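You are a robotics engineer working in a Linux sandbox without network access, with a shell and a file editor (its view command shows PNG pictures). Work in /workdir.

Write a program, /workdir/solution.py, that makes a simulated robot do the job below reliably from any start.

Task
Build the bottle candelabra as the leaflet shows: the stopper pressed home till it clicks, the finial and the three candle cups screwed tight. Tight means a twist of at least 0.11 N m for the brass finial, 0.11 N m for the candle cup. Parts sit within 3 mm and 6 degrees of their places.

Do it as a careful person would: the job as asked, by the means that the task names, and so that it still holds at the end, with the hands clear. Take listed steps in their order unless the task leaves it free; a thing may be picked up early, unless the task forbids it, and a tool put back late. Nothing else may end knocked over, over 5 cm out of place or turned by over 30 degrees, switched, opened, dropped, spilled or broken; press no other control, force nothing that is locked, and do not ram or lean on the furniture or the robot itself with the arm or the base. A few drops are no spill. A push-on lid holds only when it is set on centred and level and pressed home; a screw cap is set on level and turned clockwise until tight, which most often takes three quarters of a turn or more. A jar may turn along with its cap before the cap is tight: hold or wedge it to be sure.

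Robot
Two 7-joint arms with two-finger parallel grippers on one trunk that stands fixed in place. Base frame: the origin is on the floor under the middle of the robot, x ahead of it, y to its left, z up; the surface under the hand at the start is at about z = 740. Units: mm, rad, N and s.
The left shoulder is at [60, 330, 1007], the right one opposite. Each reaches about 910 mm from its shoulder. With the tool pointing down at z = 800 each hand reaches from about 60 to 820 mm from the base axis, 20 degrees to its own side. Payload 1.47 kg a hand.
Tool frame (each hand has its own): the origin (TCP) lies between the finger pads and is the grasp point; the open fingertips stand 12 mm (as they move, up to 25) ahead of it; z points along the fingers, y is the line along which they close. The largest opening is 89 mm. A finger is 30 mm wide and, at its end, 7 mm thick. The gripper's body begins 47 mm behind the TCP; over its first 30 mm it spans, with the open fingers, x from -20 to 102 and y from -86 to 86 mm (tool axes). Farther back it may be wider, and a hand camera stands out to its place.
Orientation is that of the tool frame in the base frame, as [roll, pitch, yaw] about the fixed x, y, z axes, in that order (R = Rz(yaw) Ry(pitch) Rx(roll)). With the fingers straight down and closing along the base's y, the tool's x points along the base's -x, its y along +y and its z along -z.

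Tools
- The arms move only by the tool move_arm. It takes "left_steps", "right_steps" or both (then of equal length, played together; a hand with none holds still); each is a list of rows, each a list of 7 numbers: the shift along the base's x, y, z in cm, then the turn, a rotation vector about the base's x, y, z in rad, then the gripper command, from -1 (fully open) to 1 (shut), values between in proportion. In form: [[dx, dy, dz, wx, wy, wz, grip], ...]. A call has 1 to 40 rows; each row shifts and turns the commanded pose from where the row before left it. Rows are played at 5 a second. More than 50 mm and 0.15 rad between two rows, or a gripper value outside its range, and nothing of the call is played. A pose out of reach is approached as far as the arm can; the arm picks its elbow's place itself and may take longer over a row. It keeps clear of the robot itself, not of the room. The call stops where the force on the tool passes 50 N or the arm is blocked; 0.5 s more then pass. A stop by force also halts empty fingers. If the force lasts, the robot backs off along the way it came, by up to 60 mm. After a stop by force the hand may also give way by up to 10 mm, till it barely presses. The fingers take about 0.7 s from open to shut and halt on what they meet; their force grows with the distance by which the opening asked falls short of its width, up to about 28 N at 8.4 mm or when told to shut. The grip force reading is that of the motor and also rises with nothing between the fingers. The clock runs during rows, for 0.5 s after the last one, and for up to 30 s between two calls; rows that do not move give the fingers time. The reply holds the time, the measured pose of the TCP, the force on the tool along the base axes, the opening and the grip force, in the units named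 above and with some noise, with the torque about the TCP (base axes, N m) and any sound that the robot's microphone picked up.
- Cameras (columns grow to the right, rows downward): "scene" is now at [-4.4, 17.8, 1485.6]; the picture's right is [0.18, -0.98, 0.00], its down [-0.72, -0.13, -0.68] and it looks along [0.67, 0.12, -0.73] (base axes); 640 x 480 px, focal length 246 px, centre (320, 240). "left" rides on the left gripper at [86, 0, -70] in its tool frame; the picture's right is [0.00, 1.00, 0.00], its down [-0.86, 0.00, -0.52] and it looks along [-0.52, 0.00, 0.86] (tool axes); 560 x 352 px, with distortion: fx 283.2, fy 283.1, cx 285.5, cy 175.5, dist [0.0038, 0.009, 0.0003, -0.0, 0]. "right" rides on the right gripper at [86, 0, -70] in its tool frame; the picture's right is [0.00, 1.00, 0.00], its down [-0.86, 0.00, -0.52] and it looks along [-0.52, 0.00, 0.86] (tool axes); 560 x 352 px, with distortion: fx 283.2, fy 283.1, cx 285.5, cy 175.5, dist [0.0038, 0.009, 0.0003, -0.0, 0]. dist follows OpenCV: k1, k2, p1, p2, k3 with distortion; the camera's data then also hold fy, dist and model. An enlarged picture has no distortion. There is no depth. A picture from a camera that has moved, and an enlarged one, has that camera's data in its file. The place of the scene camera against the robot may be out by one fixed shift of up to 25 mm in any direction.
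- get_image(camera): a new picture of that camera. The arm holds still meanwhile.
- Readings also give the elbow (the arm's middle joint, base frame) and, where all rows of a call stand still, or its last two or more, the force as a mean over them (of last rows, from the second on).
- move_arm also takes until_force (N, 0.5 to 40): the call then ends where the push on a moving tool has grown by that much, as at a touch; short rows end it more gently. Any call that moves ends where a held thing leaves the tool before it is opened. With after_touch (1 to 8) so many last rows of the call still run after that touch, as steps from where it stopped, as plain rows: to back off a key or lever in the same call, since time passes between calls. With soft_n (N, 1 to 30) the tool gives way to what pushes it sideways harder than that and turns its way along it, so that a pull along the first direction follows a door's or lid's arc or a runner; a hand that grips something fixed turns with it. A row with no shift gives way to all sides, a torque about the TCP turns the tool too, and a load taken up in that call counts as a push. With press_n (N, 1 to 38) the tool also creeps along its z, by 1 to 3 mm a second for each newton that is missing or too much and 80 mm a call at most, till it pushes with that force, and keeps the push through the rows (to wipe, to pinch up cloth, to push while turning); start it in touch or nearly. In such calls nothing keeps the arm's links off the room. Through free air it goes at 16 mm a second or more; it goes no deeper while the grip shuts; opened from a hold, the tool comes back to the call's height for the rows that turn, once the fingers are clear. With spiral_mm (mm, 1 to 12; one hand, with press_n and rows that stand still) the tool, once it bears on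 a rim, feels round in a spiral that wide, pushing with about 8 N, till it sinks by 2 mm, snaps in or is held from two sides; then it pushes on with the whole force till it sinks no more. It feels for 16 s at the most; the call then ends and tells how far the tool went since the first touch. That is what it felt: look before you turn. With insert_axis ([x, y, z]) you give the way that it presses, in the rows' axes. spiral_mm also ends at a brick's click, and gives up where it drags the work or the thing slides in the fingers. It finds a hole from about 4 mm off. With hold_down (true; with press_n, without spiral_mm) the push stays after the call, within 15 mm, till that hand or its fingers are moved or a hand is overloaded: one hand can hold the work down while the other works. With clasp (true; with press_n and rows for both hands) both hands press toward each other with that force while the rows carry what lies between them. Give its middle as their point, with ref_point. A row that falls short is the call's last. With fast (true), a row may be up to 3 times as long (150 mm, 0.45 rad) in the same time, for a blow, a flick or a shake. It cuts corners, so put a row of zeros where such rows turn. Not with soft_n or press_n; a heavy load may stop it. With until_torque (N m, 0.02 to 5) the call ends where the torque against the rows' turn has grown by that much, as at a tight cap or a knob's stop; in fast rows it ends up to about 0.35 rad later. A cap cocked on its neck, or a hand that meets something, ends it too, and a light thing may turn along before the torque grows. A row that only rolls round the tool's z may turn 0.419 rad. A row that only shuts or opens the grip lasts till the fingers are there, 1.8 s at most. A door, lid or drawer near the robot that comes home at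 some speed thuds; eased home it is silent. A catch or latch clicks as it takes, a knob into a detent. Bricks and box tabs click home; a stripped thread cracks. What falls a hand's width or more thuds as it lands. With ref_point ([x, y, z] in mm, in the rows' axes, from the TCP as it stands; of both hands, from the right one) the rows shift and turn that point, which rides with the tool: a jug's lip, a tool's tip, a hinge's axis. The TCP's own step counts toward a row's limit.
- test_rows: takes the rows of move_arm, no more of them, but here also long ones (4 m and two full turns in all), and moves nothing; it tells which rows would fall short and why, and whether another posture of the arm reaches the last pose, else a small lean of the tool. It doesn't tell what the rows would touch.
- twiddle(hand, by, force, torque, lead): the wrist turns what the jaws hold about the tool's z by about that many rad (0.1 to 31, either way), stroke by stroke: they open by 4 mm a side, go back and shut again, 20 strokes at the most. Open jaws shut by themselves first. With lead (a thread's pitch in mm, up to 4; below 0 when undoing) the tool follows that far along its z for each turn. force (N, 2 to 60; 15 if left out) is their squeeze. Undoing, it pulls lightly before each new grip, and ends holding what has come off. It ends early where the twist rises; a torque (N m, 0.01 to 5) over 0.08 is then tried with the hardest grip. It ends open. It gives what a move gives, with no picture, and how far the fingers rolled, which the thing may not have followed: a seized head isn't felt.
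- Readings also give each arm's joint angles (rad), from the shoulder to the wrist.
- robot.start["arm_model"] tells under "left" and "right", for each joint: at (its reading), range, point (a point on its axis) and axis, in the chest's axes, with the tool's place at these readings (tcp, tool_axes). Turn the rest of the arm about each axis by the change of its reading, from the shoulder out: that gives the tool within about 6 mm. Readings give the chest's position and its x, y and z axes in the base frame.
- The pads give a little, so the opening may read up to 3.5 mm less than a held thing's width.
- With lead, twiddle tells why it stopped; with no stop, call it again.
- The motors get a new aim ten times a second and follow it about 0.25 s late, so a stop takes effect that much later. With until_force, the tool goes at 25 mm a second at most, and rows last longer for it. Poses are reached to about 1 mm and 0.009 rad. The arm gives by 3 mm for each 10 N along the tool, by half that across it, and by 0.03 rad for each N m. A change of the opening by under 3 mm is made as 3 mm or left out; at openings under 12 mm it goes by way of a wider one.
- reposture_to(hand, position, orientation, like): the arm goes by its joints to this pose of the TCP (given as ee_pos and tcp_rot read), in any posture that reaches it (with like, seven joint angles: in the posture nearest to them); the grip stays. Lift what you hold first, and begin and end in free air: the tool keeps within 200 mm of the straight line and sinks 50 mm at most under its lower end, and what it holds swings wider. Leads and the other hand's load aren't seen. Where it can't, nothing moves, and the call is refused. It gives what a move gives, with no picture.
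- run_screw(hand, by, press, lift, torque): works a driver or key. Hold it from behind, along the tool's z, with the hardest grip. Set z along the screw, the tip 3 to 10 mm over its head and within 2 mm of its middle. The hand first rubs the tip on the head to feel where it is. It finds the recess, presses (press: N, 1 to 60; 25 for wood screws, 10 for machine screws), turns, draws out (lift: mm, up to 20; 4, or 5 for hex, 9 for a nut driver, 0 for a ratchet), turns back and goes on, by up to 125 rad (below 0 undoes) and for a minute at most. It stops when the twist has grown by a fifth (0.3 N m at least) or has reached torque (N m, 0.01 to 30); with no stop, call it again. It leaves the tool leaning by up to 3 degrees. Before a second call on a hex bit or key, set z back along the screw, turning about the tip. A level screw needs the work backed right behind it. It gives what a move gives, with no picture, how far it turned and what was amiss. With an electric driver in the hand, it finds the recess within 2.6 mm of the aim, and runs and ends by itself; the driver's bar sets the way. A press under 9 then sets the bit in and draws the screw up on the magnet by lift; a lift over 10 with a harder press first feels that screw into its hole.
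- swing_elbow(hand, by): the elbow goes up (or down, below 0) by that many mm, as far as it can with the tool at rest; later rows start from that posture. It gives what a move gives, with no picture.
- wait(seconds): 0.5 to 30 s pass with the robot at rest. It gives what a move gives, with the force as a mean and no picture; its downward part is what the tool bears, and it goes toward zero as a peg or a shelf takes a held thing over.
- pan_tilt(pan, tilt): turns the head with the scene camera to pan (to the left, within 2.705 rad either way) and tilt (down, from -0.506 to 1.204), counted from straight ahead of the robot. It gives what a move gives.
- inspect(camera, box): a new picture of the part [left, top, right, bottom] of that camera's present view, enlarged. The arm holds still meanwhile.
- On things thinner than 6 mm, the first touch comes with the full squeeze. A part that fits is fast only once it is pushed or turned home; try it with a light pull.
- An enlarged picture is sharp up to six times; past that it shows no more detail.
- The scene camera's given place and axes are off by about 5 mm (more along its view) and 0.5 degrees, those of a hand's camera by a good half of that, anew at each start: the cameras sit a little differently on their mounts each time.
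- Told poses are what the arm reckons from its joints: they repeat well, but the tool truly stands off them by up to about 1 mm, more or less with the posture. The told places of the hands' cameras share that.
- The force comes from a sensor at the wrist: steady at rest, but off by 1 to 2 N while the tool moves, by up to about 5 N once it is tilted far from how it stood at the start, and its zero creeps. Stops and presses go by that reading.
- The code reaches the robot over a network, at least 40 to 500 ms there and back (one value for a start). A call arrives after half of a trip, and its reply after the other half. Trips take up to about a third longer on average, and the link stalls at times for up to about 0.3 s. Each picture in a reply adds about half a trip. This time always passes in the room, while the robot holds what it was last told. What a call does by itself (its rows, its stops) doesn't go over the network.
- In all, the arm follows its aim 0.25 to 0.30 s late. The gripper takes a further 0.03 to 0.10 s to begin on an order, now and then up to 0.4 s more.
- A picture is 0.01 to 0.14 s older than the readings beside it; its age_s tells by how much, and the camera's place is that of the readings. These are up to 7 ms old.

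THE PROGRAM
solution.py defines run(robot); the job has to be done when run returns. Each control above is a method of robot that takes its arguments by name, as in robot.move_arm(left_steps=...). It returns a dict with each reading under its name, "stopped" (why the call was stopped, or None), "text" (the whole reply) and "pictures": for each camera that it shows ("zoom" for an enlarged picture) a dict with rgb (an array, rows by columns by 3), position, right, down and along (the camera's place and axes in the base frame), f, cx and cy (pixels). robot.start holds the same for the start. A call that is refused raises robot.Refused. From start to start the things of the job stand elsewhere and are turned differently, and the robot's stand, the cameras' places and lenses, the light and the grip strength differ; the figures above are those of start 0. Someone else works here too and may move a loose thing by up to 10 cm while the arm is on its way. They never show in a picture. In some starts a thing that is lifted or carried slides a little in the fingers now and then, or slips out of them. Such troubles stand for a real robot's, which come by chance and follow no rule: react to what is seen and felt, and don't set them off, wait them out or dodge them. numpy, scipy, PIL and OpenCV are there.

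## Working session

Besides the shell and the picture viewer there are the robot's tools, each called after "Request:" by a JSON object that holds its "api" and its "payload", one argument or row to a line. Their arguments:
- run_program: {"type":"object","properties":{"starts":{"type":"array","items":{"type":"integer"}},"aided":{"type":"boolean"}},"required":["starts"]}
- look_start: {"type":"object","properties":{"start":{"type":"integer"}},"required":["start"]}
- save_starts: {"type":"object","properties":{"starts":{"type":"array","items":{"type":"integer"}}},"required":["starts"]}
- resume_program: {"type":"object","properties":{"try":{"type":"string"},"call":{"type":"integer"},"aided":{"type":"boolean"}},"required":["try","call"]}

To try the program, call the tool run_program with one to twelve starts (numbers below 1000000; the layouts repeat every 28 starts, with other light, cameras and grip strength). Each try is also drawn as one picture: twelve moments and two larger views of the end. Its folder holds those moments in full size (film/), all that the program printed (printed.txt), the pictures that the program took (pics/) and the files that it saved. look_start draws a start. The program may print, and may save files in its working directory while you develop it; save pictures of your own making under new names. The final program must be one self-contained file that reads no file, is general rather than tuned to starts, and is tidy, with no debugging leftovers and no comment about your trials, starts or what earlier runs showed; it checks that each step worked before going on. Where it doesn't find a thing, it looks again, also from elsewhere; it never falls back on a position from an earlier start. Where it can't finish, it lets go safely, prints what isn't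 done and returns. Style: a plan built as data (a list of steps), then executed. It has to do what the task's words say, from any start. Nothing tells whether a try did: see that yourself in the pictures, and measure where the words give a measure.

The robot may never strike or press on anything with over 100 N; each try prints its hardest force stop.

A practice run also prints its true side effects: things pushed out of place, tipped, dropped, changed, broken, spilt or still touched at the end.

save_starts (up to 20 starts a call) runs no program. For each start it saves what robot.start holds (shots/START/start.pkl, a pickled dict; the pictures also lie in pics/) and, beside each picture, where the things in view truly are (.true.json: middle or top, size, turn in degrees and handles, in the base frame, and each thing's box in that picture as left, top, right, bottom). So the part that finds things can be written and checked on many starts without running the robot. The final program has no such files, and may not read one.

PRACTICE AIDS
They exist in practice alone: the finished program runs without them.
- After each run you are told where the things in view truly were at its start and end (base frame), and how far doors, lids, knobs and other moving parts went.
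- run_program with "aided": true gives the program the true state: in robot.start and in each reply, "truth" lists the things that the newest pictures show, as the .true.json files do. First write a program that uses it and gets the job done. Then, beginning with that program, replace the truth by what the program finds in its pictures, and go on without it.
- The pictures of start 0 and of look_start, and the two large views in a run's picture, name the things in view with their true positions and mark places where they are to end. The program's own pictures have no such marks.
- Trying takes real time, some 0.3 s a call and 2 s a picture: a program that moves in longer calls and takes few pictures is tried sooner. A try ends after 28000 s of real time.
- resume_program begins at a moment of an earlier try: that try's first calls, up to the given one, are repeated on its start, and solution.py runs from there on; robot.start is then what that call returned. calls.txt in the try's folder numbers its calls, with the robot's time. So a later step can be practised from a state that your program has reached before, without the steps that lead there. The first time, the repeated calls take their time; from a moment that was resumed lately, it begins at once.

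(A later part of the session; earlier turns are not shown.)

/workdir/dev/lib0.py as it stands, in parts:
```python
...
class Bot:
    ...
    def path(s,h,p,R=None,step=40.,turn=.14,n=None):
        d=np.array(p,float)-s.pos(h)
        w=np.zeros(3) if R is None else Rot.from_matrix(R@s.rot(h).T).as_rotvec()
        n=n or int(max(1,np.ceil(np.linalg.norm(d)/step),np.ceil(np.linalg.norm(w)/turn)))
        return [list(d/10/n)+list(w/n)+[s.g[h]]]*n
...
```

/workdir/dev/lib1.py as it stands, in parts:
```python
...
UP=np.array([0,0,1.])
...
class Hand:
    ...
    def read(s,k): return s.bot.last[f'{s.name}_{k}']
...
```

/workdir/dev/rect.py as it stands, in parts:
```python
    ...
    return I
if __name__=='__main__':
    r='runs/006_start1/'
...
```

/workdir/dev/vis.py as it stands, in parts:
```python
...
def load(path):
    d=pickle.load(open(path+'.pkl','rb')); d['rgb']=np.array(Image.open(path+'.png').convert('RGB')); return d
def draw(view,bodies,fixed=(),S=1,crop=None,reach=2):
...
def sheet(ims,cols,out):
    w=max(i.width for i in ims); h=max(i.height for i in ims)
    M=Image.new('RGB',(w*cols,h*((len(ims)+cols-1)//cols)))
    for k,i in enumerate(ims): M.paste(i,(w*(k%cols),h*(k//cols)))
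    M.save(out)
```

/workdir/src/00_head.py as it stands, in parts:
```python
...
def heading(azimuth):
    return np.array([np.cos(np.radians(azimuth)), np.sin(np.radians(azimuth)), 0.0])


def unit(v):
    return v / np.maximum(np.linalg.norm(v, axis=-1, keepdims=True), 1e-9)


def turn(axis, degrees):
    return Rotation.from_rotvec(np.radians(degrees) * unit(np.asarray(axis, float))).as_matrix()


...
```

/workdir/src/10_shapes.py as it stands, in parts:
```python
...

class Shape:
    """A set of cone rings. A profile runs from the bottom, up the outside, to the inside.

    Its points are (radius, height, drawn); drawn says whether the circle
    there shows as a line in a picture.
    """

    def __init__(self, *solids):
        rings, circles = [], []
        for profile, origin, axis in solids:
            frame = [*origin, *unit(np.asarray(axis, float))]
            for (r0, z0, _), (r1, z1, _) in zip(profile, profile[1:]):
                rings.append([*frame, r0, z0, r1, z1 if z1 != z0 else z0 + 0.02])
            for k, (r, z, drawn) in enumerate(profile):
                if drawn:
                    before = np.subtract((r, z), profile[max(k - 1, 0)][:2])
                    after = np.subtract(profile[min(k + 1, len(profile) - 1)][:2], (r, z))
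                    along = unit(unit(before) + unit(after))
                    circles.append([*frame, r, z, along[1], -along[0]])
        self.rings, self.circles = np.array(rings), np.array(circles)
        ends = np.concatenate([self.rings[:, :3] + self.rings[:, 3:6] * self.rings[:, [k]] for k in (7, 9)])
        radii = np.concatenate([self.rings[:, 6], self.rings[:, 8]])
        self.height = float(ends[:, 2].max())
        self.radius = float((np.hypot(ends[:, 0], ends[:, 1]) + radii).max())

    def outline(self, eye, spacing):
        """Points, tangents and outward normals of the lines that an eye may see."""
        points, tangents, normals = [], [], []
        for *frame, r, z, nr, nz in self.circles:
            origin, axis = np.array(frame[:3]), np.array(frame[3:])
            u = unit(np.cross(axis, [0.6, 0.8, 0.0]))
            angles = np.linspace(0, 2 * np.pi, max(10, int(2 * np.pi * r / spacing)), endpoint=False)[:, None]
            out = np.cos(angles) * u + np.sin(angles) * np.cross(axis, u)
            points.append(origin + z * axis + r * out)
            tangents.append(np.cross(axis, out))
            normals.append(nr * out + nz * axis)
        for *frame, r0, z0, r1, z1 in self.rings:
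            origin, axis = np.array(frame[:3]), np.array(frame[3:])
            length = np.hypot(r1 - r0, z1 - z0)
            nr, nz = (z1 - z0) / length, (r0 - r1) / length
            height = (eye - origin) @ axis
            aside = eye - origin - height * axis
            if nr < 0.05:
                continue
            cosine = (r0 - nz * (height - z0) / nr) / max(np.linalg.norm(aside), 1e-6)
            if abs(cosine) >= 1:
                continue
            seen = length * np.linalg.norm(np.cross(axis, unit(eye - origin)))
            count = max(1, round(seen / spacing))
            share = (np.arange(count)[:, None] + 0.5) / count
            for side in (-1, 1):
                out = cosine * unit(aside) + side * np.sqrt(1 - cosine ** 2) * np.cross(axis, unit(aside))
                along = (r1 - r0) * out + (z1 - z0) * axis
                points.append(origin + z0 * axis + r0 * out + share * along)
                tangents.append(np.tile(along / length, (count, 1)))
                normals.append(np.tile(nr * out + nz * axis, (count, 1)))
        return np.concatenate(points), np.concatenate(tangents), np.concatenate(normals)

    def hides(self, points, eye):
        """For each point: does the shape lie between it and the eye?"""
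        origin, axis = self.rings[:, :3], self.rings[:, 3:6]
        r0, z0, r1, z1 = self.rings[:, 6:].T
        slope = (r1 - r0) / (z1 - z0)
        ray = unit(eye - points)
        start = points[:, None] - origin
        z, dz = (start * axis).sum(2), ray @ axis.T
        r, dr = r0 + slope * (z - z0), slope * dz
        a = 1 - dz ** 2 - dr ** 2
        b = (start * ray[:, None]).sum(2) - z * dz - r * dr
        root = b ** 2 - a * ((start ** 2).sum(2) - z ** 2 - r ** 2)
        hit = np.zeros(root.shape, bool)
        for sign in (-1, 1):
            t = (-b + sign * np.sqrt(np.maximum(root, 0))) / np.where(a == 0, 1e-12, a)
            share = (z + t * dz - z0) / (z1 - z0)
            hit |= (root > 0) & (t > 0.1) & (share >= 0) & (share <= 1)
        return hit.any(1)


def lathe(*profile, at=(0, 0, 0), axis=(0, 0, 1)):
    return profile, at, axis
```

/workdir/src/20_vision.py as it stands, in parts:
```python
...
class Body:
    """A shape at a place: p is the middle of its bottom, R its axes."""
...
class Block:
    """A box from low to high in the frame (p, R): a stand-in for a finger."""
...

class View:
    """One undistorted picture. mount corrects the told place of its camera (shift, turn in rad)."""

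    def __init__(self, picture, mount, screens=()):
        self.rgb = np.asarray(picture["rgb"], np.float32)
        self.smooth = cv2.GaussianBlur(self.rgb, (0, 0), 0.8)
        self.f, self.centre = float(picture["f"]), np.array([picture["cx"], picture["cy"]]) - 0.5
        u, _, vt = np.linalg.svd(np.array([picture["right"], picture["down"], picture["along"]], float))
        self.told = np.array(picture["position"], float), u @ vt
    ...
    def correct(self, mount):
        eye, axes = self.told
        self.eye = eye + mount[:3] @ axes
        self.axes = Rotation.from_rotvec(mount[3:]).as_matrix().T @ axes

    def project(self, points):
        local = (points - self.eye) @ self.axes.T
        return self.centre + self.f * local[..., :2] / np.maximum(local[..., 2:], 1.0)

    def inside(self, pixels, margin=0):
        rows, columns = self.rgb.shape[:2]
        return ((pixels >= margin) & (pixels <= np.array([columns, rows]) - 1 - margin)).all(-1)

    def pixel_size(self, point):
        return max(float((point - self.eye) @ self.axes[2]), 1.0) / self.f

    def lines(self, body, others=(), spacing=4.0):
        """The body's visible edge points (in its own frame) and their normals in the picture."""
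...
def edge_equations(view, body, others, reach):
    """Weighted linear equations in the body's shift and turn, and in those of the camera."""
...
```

View /tmp/a.png

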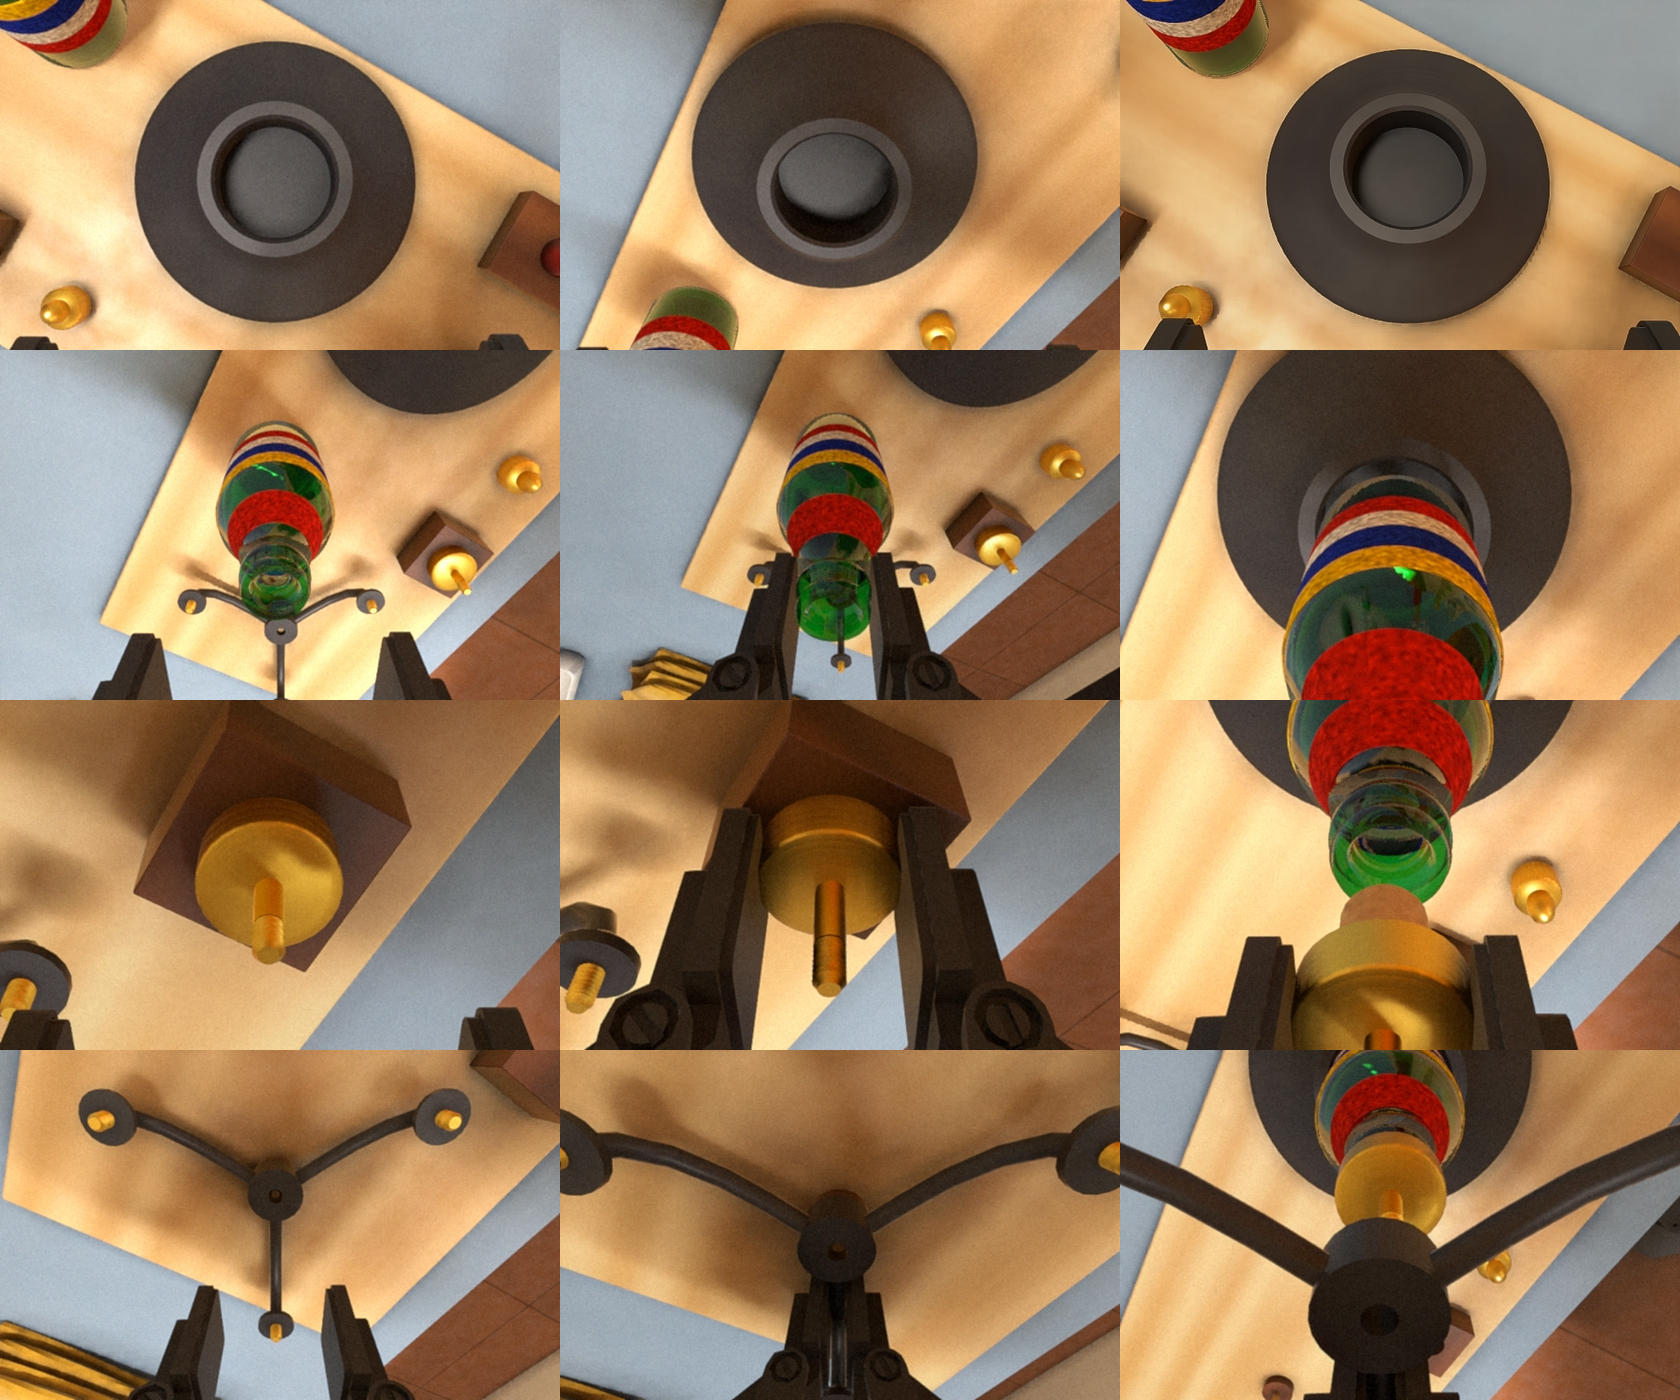

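View /tmp/b.png

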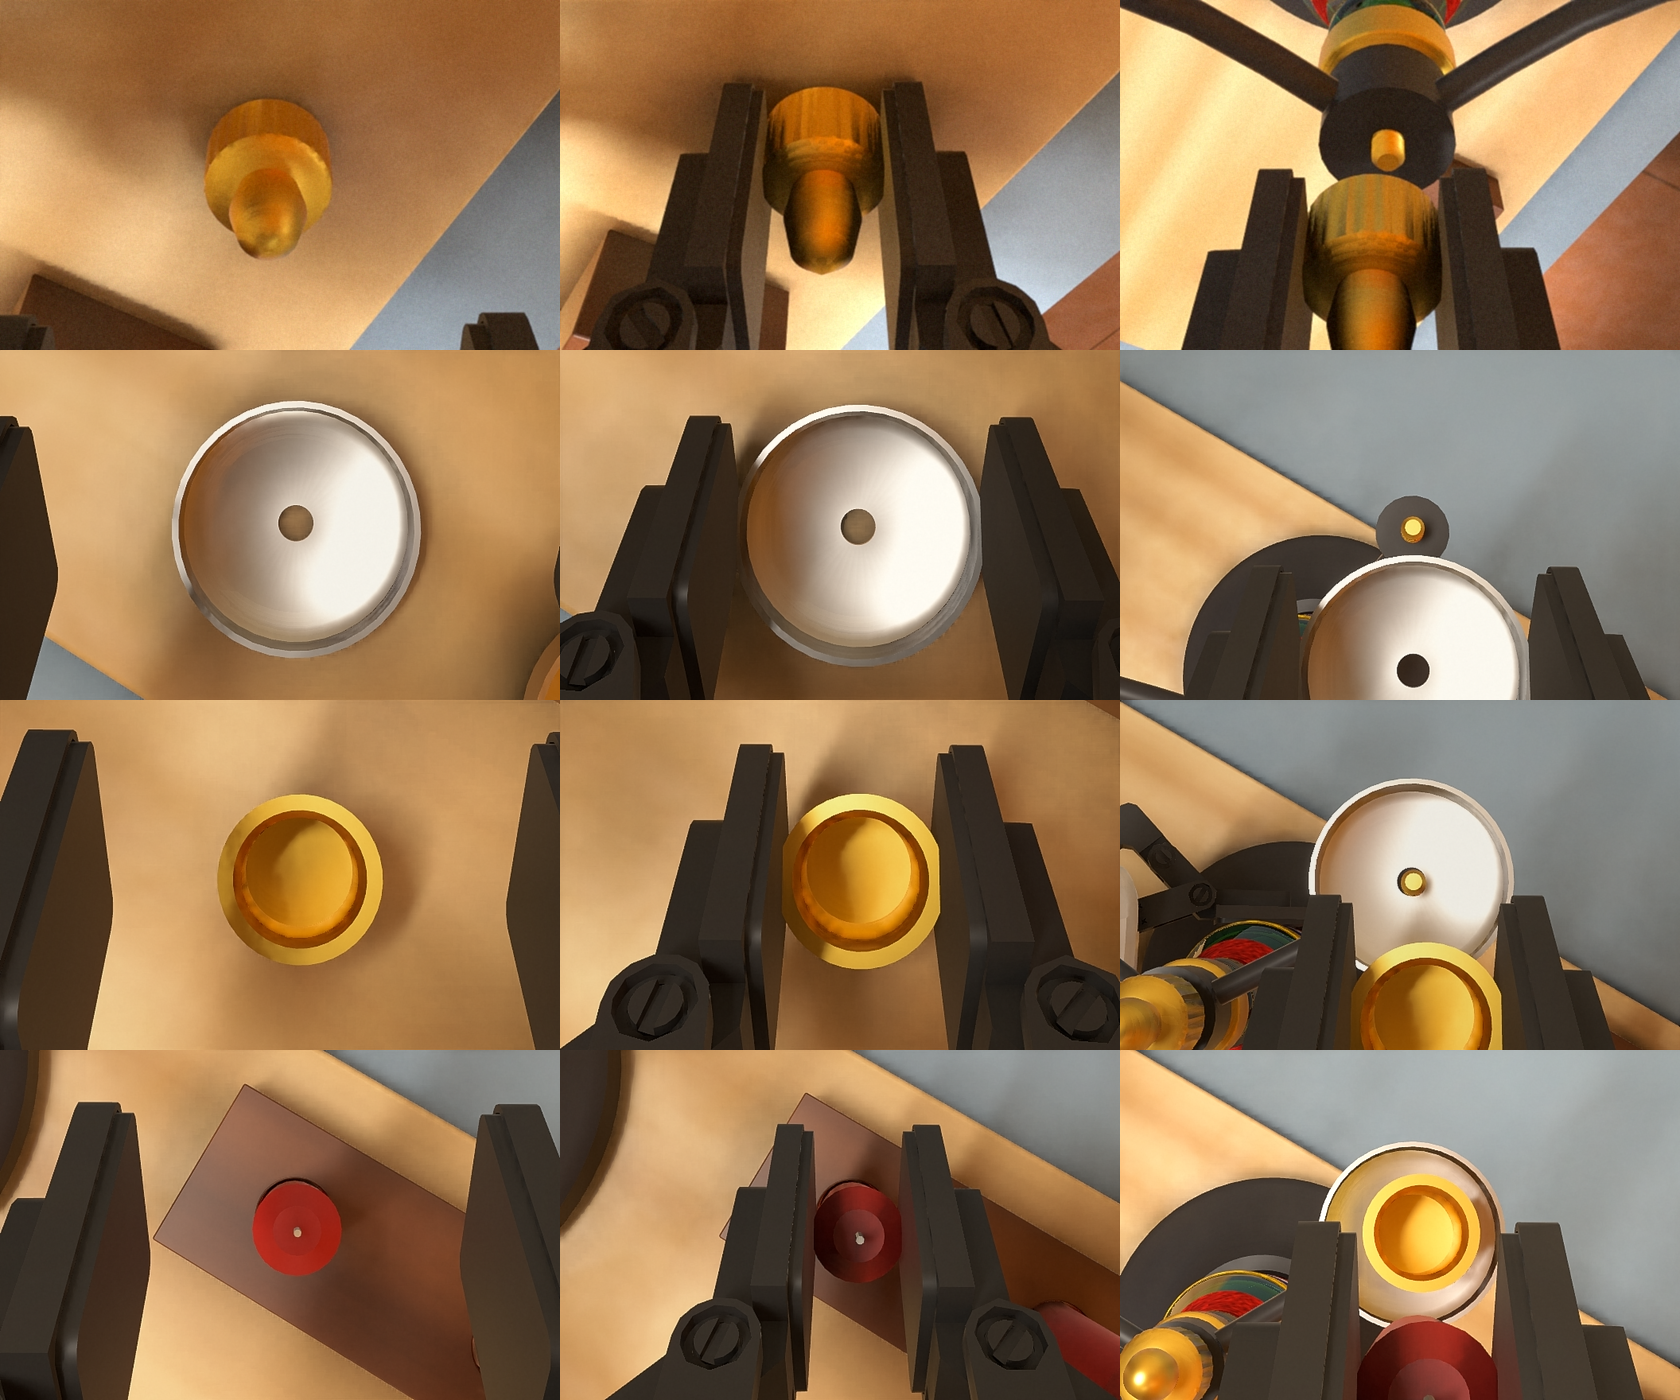

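```bash
cd /workdir; cat > src/11_parts.py <<'E'
def bracket_shape():
    solids = [lathe((3.8, 0, 0), (10, 0, 1), (10, 16, 1), (3.8, 16, 1), (3.8, 0, 0))]
    bends = [(8, 9.5), (28, 5), (44, 4), (59, 6), (69, 13), (72, 21)]
    for arm in map(heading, (0, 120, 240)):
        knots = [r * arm + z * UP for r, z in bends]
        for a, b in zip(knots, knots[1:]):
            solids.append(lathe((3.2, 0, 0), (3.2, np.linalg.norm(b - a), 0), at=a, axis=b - a))
        solids.append(lathe((3.2, 20, 0), (9, 26, 0), (9, 28, 1), (3, 28, 1), (3, 36, 0), (2, 37, 1), (0, 37, 0),
                            at=ARM * arm))
    return Shape(*solids)


ARM = 72.0
FOOT = Shape(lathe((0, 0, 0), (75, 0, 1), (75, 10.5, 0), (70, 16, 0), (47, 22.5, 0), (37.5, 35, 1), (31, 35, 1),
                   (30, 33, 0), (30, 10, 1), (0, 10, 0)))
BOTTLE = Shape(lathe((0, 0, 0), (26, 0, 0), (29, 4, 0), (29, 28, 1), (29, 43, 1), (29, 56, 1), (29, 73, 1),
                     (29, 87, 1), (26.5, 96, 0), (20.3, 104, 1), (15.3, 123, 1), (12.3, 133, 0), (13.5, 136, 0),
                     (13.5, 140, 0), (12.3, 143, 0), (13.2, 147, 0), (11.5, 150, 0), (0, 150, 0)))
STOPPER = Shape(lathe((0, 0, 0), (7, 0, 1), (8, 3, 0), (8, 22, 0), (15, 22, 1), (15, 32.5, 1), (13, 34, 0),
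                      (3, 34, 1), (3, 54.3, 0), (2, 56, 1), (0, 56, 0)))
BRACKET = bracket_shape()
FINIAL = Shape(lathe((0, 0, 0), (9.5, 0, 1), (11, 1.5, 0), (11, 14, 1), (8, 16.5, 0), (5.5, 16.5, 1), (6.5, 22, 0),
                     (4.5, 28, 0), (0, 32, 0)))
PAN = Shape(lathe((3.8, 0, 0), (20, 0, 1), (24, 3, 0), (24, 11, 1), (22.8, 11, 1), (22.8, 3.5, 0), (19.5, 1.5, 0),
                  (3.8, 1.5, 1), (3.8, 0, 0)))
CUP = Shape(lathe((0, 0, 0), (8.7, 0, 1), (8.7, 8, 0), (12.7, 12.5, 1), (13.3, 33, 1), (10.6, 33, 1), (10, 31, 0),
                  (10, 13, 1), (0, 13, 0)))
CANDLE = Shape(lathe((0, 0, 0), (8, 0, 1), (9.4, 2, 0), (9.4, 66, 1), (4.5, 70, 0), (0.7, 70, 0), (0.7, 77, 1),
                     (0, 77, 0)))


E
cat >> dev/vis.py <<'E'

from scipy.spatial.transform import Rotation as Rot
NAMES={'bottle':'BOTTLE','stopper':'STOPPER','bracket':'BRACKET','finial':'FINIAL','drip pan':'PAN','cup':'CUP','red candle':'CANDLE','foot':'FOOT'}
def true_bodies(d,name):
    out=[]
    for x in d.get('truth') or []:
        if name in x['name']:
            sh=globals()[NAMES[name]]; c=np.array(x['centre']); z=x['foot_top_z'][0]; R=np.eye(3)
            if name=='bracket': a=x['yaw']+90; c=c-18*heading(a); R=turn(UP,a); z+=1
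            b=Body(sh,np.array([c[0],c[1],z]),R); b.tilt=x.get('tilt'); out.append(b)
    return out
def tcp(d,h):
    s=d['state']; return np.array(s[h+'_ee_pos']),Rot.from_euler('xyz',s[h+'_tcp_rot']).as_matrix(),s[h+'_width']
E
cat > /tmp/t1.py <<'E'
import sys,time; sys.path.insert(0,'dev')
from vis import *
ims=[]
for st in (2,3,4,5):
  for h,n in (('left',5),('right',4)):
    m=np.zeros(6); vs=[View(load(f'runs/020_start{st}/cal_{h}{k}'),m) for k in range(n)]
    b=Body(FOOT,np.array([686.,71,749])); t=time.time()
    fit([(b,(5,5,.1,.01))],vs,mount=m,reaches=(12,8,5,3,2,2))
    print(st,h,b.p,b.match,m[:3],np.degrees(m[3:]),round(time.time()-t,2),vs[0].f,vs[0].centre)
    if st==3: ims+=[draw(v,[b]) for v in vs]
sheet(ims,3,'/tmp/a.png')
E
python3 /tmp/t1.py
```

```text
2 left [684.83  70.57 749.15] 0.6999360204734485 [-2.31  0.94  2.22] [ 0.31 -0.15 -0.05] 0.12 512.1 [279.8 233.8]
2 right [685.21  69.68 749.64] 0.8222789115646258 [0.4  1.03 0.59] [0.18 0.23 0.  ] 0.08 514.3 [281.6 227.4]
3 left [685.3   70.55 748.75] 0.7062182741116751 [ 1.75 -4.08  3.29] [-0.13  0.15  0.02] 0.11 512.8 [277.6 227.1]
3 right [686.63  70.13 749.16] 0.5218884120171674 [-2.43 -1.63  5.46] [ 0.05  0.03 -0.04] 0.08 512.8 [280.6 225.4]
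4 left [684.34  69.68 748.95] 0.7011494252873564 [1.58 1.45 3.36] [ 0.45  0.02 -0.02] 0.11 511.3 [276.4 227.2]
4 right [686.27  70.37 750.38] 0.7852865697177075 [-0.69 -0.66  4.88] [-0.15  0.09  0.  ] 0.08 508.3 [278.9 226. ]
5 left [685.42  68.8  748.67] 0.7068965517241379 [1.3  1.5  3.41] [ 0.02  0.04 -0.01] 0.11 514.3 [278.9 226.5]
5 right [684.74  70.45 749.71] 0.8089500860585198 [ 0.09 -1.32  7.38] [ 0.2   0.14 -0.02] 0.08 510.8 [280.7 225.3]
```

View /tmp/a.png

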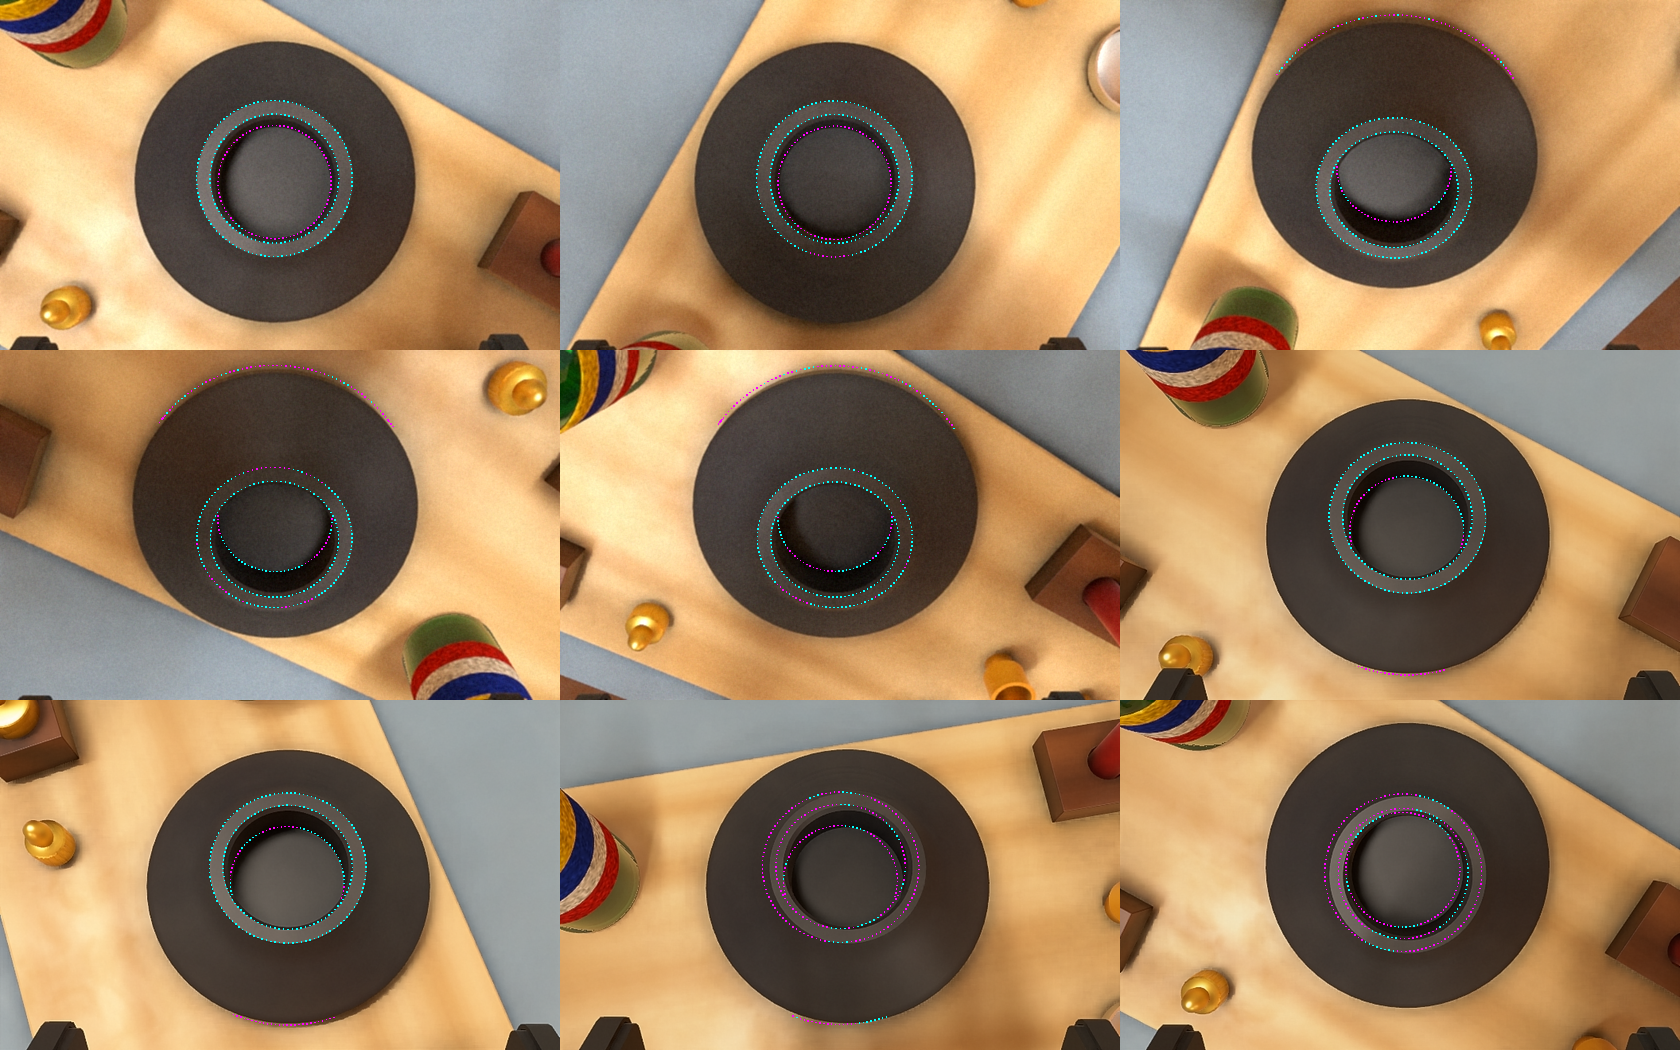

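```bash
cd /workdir; python3 - <<'E'
s=open('src/10_shapes.py').read()
a=s.index('class Shape'); b=s.index('    def hides')
new='''class Shape:
    """A set of cone rings. A profile runs from the bottom, up the outside, to the inside.

    Its points are (radius, height, drawn); drawn says whether the circle
    there shows as a line even where it isn't part of the contour.
    """

    def __init__(self, *solids):
        rings, corners = [], []
        for profile, origin, axis in solids:
            axis = unit(np.asarray(axis, float))
            points = np.array(profile, float)
            normals = unit(np.diff(points[:, :2], axis=0))[:, ::-1] * [1, -1]
            for (r0, z0, _), (r1, z1, _) in zip(points, points[1:]):
                rings.append([*origin, *axis, r0, z0, r1, z1 if z1 != z0 else z0 + 0.02])
            for point, before, after in zip(points[1:], normals, normals[1:]):
                corners.append([*origin, *axis, *point, *before, *after])
        self.rings, self.corners = np.array(rings), np.array(corners)
        ends = np.concatenate([self.rings[:, :3] + self.rings[:, 3:6] * self.rings[:, [k]] for k in (7, 9)])
        radii = np.concatenate([self.rings[:, 6], self.rings[:, 8]])
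        self.height = float(ends[:, 2].max())
        self.radius = float((np.hypot(ends[:, 0], ends[:, 1]) + radii).max())

    def outline(self, eye, spacing):
        """Points, tangents and outward normals of the lines that an eye may see."""
        return [np.concatenate(pair) for pair in zip(self.circles(eye, spacing), self.flanks(eye, spacing))]

    def circles(self, eye, spacing):
        which, share = spread_over(np.maximum(10, 2 * np.pi * self.corners[:, 6] / spacing))
        origin, axis, r, z, drawn, before, after = np.split(self.corners[which], [3, 6, 7, 8, 9, 11], axis=1)
        u = unit(np.cross(axis, [0.6, 0.8, 0.0]))
        out = np.cos(2 * np.pi * share) * u + np.sin(2 * np.pi * share) * np.cross(axis, u)
        points = origin + z * axis + r * out
        before, after = (n[:, :1] * out + n[:, 1:] * axis for n in (before, after))
        facing = [(n * (eye - points)).sum(1) > 0 for n in (before, after)]
        keep = (facing[0] != facing[1]) | (facing[0] & (drawn[:, 0] > 0))
        return points[keep], np.cross(axis, out)[keep], unit(before + after)[keep]

    def flanks(self, eye, spacing):
        origin, axis, r0, z0, r1, z1 = np.split(np.tile(self.rings, (2, 1)), [3, 6, 7, 8, 9], axis=1)
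        side = np.repeat([[-1], [1]], len(self.rings), axis=0)
        length = np.hypot(r1 - r0, z1 - z0)
        nr, nz = (z1 - z0) / length, (r0 - r1) / length
        height = ((eye - origin) * axis).sum(1, keepdims=True)
        aside = eye - origin - height * axis
        cosine = (r0 - nz * (height - z0) / nr) / (np.linalg.norm(aside, axis=1, keepdims=True) + 1e-6)
        out = cosine * unit(aside) + side * np.sqrt(np.maximum(1 - cosine ** 2, 0)) * np.cross(axis, unit(aside))
        start, along = origin + z0 * axis + r0 * out, (r1 - r0) * out + (z1 - z0) * axis
        seen = np.linalg.norm(np.cross(along, unit(eye - start)), axis=1) / spacing
        which, share = spread_over(np.where((nr[:, 0] > 0.05) & (np.abs(cosine[:, 0]) < 1), seen + 0.7, 0))
        return start[which] + share * along[which], unit(along)[which], (nr * out + nz * axis)[which]

'''
s=s[:a]+new+s[b:]
s=s.replace('''def lathe(''','''def spread_over(counts):
    """Indices repeated by their counts, and for each its even share of the way from 0 to 1."""
    counts = counts.astype(int)
    which = np.repeat(np.arange(len(counts)), counts)
    return which, ((np.arange(len(which)) - (np.cumsum(counts) - counts)[which] + 0.5) / counts[which])[:, None]


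def lathe(''')
open('src/10_shapes.py','w').write(s)
s=open('src/20_vision.py').read()
s=s.replace('''class View:''','''def finger_reach(opening):
    """How far the fingertips stand ahead of the TCP."""
    return float(np.interp(opening, [0, 14, 30, 40, 48, 55, 70, 89], [24.2, 24.8, 24.4, 23.6, 22.8, 21.7, 18, 11.9]))


def finger_blocks(p, R, opening):
    tip, blocks = finger_reach(opening), []
    for half_width, inner, outer, front, back in ((15.7, -0.7, 8, -0.7, 50), (13, 7, 15, 13, 50), (20, 4, 45, 36, 75)):
        for side in (-1, 1):
            low, high = sorted(side * (opening / 2 + y) for y in (inner, outer))
            blocks.append(Block(p, R, (-half_width, low, tip - back), (half_width, high, tip - front)))
    return blocks


class View:''')
open('src/20_vision.py','w').write(s)
E
cat > /tmp/t2.py <<'E'
import sys,time; sys.path.insert(0,'dev')
from vis import *
ims=[]
M={'left':np.r_[1.75,-4.08,1.5,np.radians([-.13,.15,.02])],'right':np.r_[-2.43,-1.63,3,np.radians([.05,.03,-.04])]}
for n,h in (('stopper_grip','left'),('finial_hover','left'),('bottle_pre0','left'),('pan0_grip','right'),('cup0_grip','right'),('can0_grip','right')):
    d=load('runs/020_start3/'+n); v=View(d,M[h]); I=Image.fromarray(d['rgb']); 
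    bl=finger_blocks(*tcp(d,h))
    H,W=d['rgb'].shape[:2]; uu,vv=np.meshgrid(np.arange(W),np.arange(H)); P=v.eye+300*np.c_[(uu.ravel()-v.centre[0])/v.f,(vv.ravel()-v.centre[1])/v.f,np.ones(H*W)]@v.axes
    m=np.any([b.hides(P,v.eye) for b in bl],0).reshape(H,W)
    a=d['rgb'].copy(); a[m]=a[m]//2+np.array([0,60,100],np.uint8); ims.append(Image.fromarray(a))
sheet(ims,3,'/tmp/a.png')
E
python3 /tmp/t2.py
```

```text
(no output)
```

View /tmp/a.png

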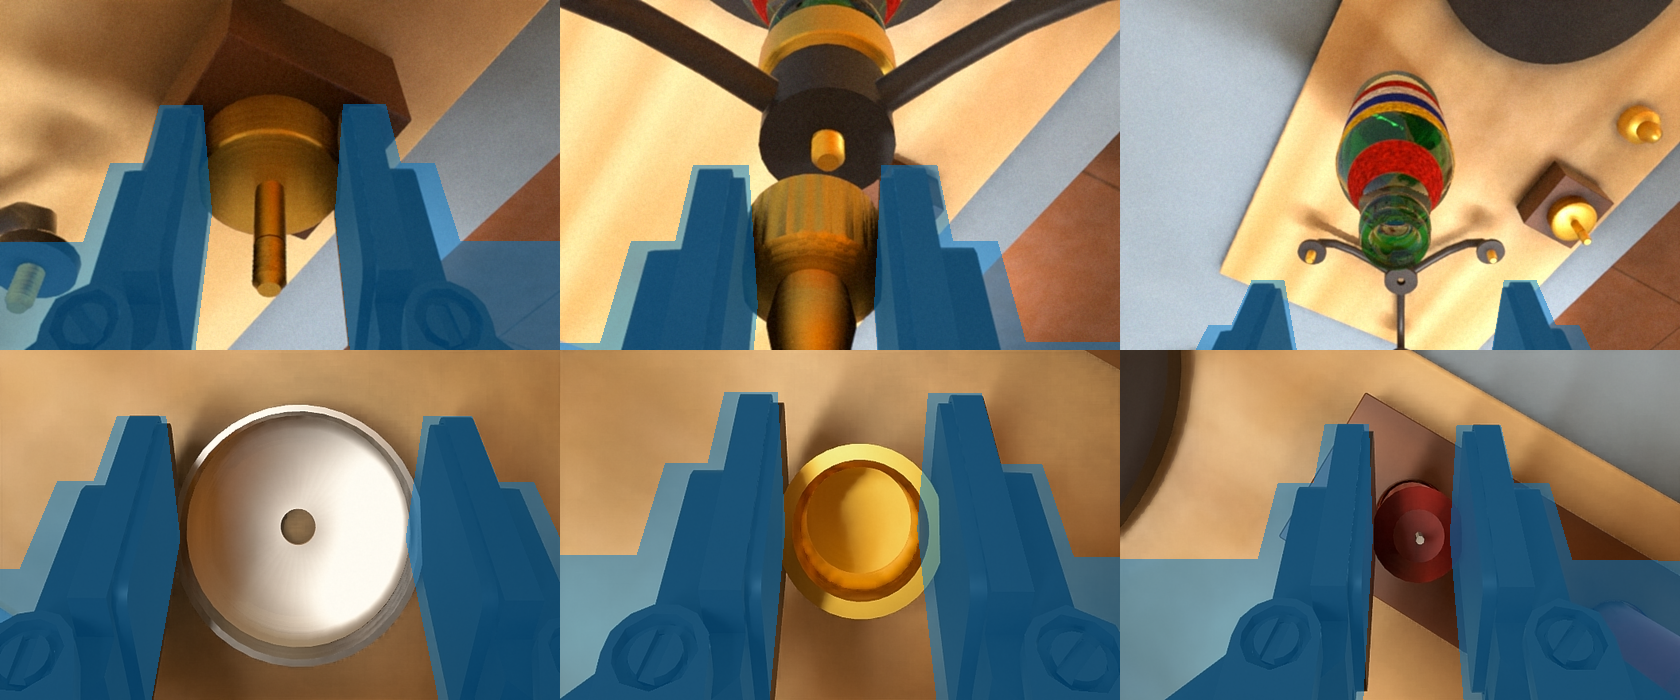

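```bash
cd /workdir; cat > dev/bundle.py <<'E'
"""joint fit of profiles, mounts and per-view errors on saved pictures"""
import sys,re,time; sys.path.insert(0,'/workdir/dev')
from vis import *
import vis
import scipy.sparse as sp, scipy.sparse.linalg as sl
src=open('/workdir/src/11_parts.py').read()
PROF={}
for n in ('FOOT','BOTTLE','STOPPER','FINIAL','PAN','CUP','CANDLE'):
    m=re.search(n+r' = Shape\(lathe\((.*?)\)\)\)\n',src,re.S); PROF[n]=np.array(eval('['+m.group(1)+')]'),float)
def shape(n): return Shape(lathe(*map(tuple,PROF[n]))) if n in PROF else BRACKET
LAY=[('FOOT',685,70,749),('BOTTLE',710,210,749),('STOPPER',575,205,751),('FINIAL',570,135,749),('BRACKET',645,315,757)]+[('PAN',575,y,749) for y in(-65,-143,-221)]+[('CUP',647,y,749) for y in(-75,-145,-215)]+[('CANDLE',725,y,749) for y in(-80,-145,-210)]
BOX=[Block(np.array([575,205,749.]),np.eye(3),(-22,-22,0),(22,22,24.3)),Block(np.array([725,-145,749.]),np.eye(3),(-22,-95,0),(22,95,15.3))]
def hand_of(d):
    return min(('left','right'),key=lambda h:abs(np.linalg.norm(np.array(d['state'][h+'_ee_pos'])-d['position'])-111))
items=[]
def add(path,key,things):
    if not os.path.exists(path+'.pkl'): return
    d=load(path)
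    if 'state' in d and np.linalg.norm(np.array(d['position'])-[0,0,1485])>80:
        h=hand_of(d); sc=finger_blocks(*tcp(d,h))
    else: h='scene' if np.linalg.norm(np.array(d['position'])-[0,0,1485])<80 else 'x'; sc=[]
    v=View(d,np.zeros(6),sc+BOX); items.append(dict(v=v,key=(key,h),things=things,path=path,shift=np.zeros(3)))
for st in (2,3,4,5):
    for h,n in (('left',5),('right',4)):
        for k in range(n): add(f'runs/020_start{st}/cal_{h}{k}',st,[t for t in LAY if t[0] in('FOOT','FINIAL','BOTTLE')])
for st in (0,2,3,4,5,6):
    for k in range(3): add(f'runs/017_start{st}/sz{k}',st,LAY)
for st in (2,3,4):
    for n,N in (('bottle','BOTTLE'),('stopper','STOPPER'),('finial','FINIAL'),('bracket','BRACKET'),('pan0','PAN'),('pan1','PAN'),('cup0','CUP'),('cup1','CUP'),('cup2','CUP'),('can0','CANDLE'),('can1','CANDLE'),('can2','CANDLE')):
        c=[t for t in LAY if t[0]==N]; add(f'runs/020_start{st}/{n}_pre0',st,[c[int(n[-1])] if n[-1].isdigit() else c[0]])
for r in ('005','006'):
    for n in 'bottle bracket candle cup finial foot pan stopper neck'.split():
        N={'neck':'BOTTLE'}.get(n,n.upper()); add(f'runs/{r}_start1/{n}',1,[t for t in LAY if t[0]==N])
keys=sorted({it['key'] for it in items}); MOUNT={k:np.zeros(6) for k in keys}
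off={}; n=0
for k in PROF: off[k]=n; n+=2*len(PROF[k])
for k in keys: off[k]=n; n+=6
for i in range(len(items)): off[i]=n; n+=3
spread=np.concatenate([np.full(2*len(PROF[k]),.5) for k in PROF]+[MOUNT_ERROR*(3 if k[1]=='scene' else 1) for k in keys]+[np.full(3*len(items),.45)])
X=np.zeros(n)
def bodies(it,S): return [(t[0],Body(S[t[0]],np.array(t[1:],float))) for t in it['things']]
def step(reach,prof,only=None):
    global X
    S={k:shape(k) for k in [*PROF,'BRACKET']}; H=np.diag(spread**-2.); g=-X/spread**2; hit=[]
    if not prof:
        for k in PROF: sl_=slice(off[k],off[k]+2*len(PROF[k])); H[sl_,sl_]*=1e6; g[sl_]=0
    for i,it in enumerate(items):
        v=it['v']; m=X[off[it['key']]:off[it['key']]+6].copy(); m[:3]+=X[off[i]:off[i]+3]; v.correct(m); bs=bodies(it,S)
        for N,b in bs:
            if only and N not in only: continue
            if not v.inside(v.project(b.middle),-40): continue
            oth=[o for _,o in bs if o is not b]; rr=min(max(2,reach/v.pixel_size(b.middle)),25); rr=round(rr*2)/2
            e=edge_equations(v,b,oth,rr)
            if e is None: continue
            bb,bc,o,cl,noise=e; own,_=v.lines(b,oth)
            A=np.zeros((len(o),9+(2*len(PROF[N]) if N in PROF else 0))); idx=[*range(off[it['key']],off[it['key']]+6),*range(off[i],off[i]+3)]
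            A[:,:6]=bc; A[:,6:9]=bc[:,:3]
            if N in PROF:
                P=PROF[N][:,:2]; r=np.hypot(own[:,0],own[:,1]); q=np.c_[r,own[:,2]]; D=np.diff(P,axis=0)
                t=np.clip(((q[:,None]-P[:-1])*D).sum(2)/(D**2).sum(1),0,1); k=np.linalg.norm(q[:,None]-P[:-1]-t[...,None]*D,axis=2).argmin(1); t=t[np.arange(len(k)),k]
                dr=(bb[:,:2]*own[:,:2]).sum(1)/np.maximum(r,1e-6); dz=bb[:,2]; j=np.arange(len(k))
                for kk,ww in ((k,1-t),(k+1,t)): A[j,9+2*kk]+=ww*dr; A[j,10+2*kk]+=ww*dz
                idx+=range(off[N],off[N]+2*len(P))
            w=cl/(1+(o/(.5*rr))**2)**2/noise**2
            H[np.ix_(idx,idx)]+=A.T*w@A; g[idx]+=A.T*w@o; hit.append(np.mean((abs(o)<1)&(cl>.4)))
    d=np.linalg.solve(H,g); X+=d
    for k in PROF: PROF[k][:,:2]+=d[off[k]:off[k]+2*len(PROF[k])].reshape(-1,2)
    print(reach,prof,round(np.mean(hit),3),flush=True)
if __name__=='__main__':
    for r in (14,10,7,5,3): step(r,0,only=('FOOT','PAN','BRACKET','STOPPER','BOTTLE'))
    for r in (3,2,1.5,1.5): step(r,0)
    for r in (1.5,1.2,1,1,.8,.8,.6,.6,.5): step(r,1)
    for k in PROF: print(k,' '.join(f'({r:.1f}, {z:.1f}, {int(d)})' for r,z,d in PROF[k]))
    for k in keys: m=X[off[k]:off[k]+6]; print(k,m[:3],np.degrees(m[3:]))
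    pickle.dump({k:X[off[k]:off[k]+6] for k in keys},open('/workdir/dev/mounts.pkl','wb'))
    S={k:shape(k) for k in [*PROF,'BRACKET']}
    sheet([draw(it['v'],[b for _,b in bodies(it,S)]) for it in items if '005' in it['path'] ],3,'/tmp/a.png')
    sheet([draw(it['v'],[b for _,b in bodies(it,S)]) for it in items if '006' in it['path'] ],3,'/tmp/b.png')
    sheet([draw(it['v'],[b for _,b in bodies(it,S)]) for it in items if 'start3' in it['path'] and ('pre0' in it['path'] and not re.search('[12]_pre',it['path']) or 'left2' in it['path'] or 'right0' in it['path'])],3,'/tmp/c.png')
E
time python3 dev/bundle.py
```

```text
14 0 0.121
10 0 0.252
7 0 0.367
5 0 0.441
3 0 0.51
3 0 0.462
2 0 0.548
1.5 0 0.584
1.5 0 0.595
1.5 1 0.596
1.2 1 0.64
1 1 0.656
1 1 0.667
0.8 1 0.675
0.8 1 0.678
0.6 1 0.685
0.6 1 0.688
0.5 1 0.692
FOOT (-0.0, -0.0, 0) (74.7, 0.0, 1) (74.9, 11.5, 0) (70.5, 16.0, 0) (46.9, 22.5, 0) (38.0, 34.7, 1) (31.4, 34.8, 1) (29.6, 33.0, 0) (29.6, 10.0, 1) (-0.0, 10.0, 0)
BOTTLE (0.0, -0.0, 0) (26.5, -0.4, 0) (28.8, 4.0, 0) (29.1, 31.2, 1) (29.4, 45.3, 1) (29.2, 57.7, 1) (29.5, 73.6, 1) (28.7, 86.3, 1) (25.8, 95.6, 0) (21.4, 103.6, 1) (15.0, 122.2, 1) (12.3, 133.0, 0) (13.7, 135.9, 0) (13.8, 140.1, 0) (12.1, 143.0, 0) (13.1, 147.0, 0) (11.7, 150.0, 0) (0.0, 150.0, 0)
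STOPPER (0.0, 0.0, 0) (7.0, 0.0, 1) (8.0, 3.0, 0) (8.0, 22.0, 0) (14.9, 22.0, 1) (14.9, 32.5, 1) (12.6, 33.7, 0) (2.9, 33.8, 1) (2.9, 54.2, 0) (2.0, 55.7, 1) (-0.0, 56.0, 0)
FINIAL (0.0, -0.0, 0) (9.6, -0.4, 1) (11.2, 1.4, 0) (11.0, 13.8, 1) (7.9, 15.5, 0) (5.4, 15.8, 1) (6.5, 21.8, 0) (4.9, 27.8, 0) (-0.1, 31.9, 0)
PAN (3.8, 0.0, 0) (20.9, -0.6, 1) (23.8, 2.9, 0) (23.9, 10.3, 1) (22.6, 10.4, 1) (22.8, 3.5, 0) (19.5, 1.5, 0) (3.5, 1.9, 1) (3.8, 0.0, 0)
CUP (0.0, 0.0, 0) (8.8, 0.2, 1) (9.1, 7.2, 0) (12.6, 12.1, 1) (13.4, 33.1, 1) (10.9, 33.1, 1) (10.4, 31.0, 0) (9.7, 13.3, 1) (0.0, 13.0, 0)
CANDLE (0.0, 0.0, 0) (8.0, 0.0, 1) (9.2, 2.0, 0) (9.3, 66.1, 1) (4.5, 69.7, 0) (0.7, 70.5, 0) (0.7, 76.9, 1) (0.0, 77.0, 0)
(0, 'scene') [-5.73 -9.05  2.63] [-0.67  0.56  0.26]
(1, 'left') [-0.98 -1.51 -2.19] [-0.14 -0.38 -0.05]
(1, 'right') [-1.16 -1.45  1.44] [-0.21 -0.64 -0.2 ]
(2, 'left') [-1.54  0.06 -0.54] [ 0.14 -0.3   0.02]
(2, 'right') [ 1.97  1.5  -1.25] [ 0.16 -0.22 -0.02]
(2, 'scene') [  7.19 -30.24 -11.34] [-2.12 -0.38  0.55]
(3, 'left') [ 2.43 -3.24  0.04] [0.03 0.06 0.28]
(3, 'right') [-2.58 -0.32  2.84] [-0.02 -0.42 -0.11]
(3, 'scene') [-8.36 -7.6  -9.01] [-0.6   0.84 -0.14]
(4, 'left') [0.01 0.37 0.55] [0.16 0.24 0.14]
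(4, 'right') [0.05 1.55 3.69] [-0.06 -0.13 -0.48]
(4, 'scene') [-1.53 -2.9  12.12] [-0.51 -0.06  0.19]
(5, 'left') [0.17 2.27 0.19] [0.02 0.2  0.18]
(5, 'right') [ 0.67 -2.42  5.1 ] [-0.16  0.09  0.27]
(5, 'scene') [-6.76  8.68  8.51] [ 0.47  0.2  -0.24]
(6, 'scene') [ -9.73 -18.25  14.37] [-1.28  0.2  -0.4 ]
real	1m0.173s
user	0m55.639s
sys	0m4.751s
```

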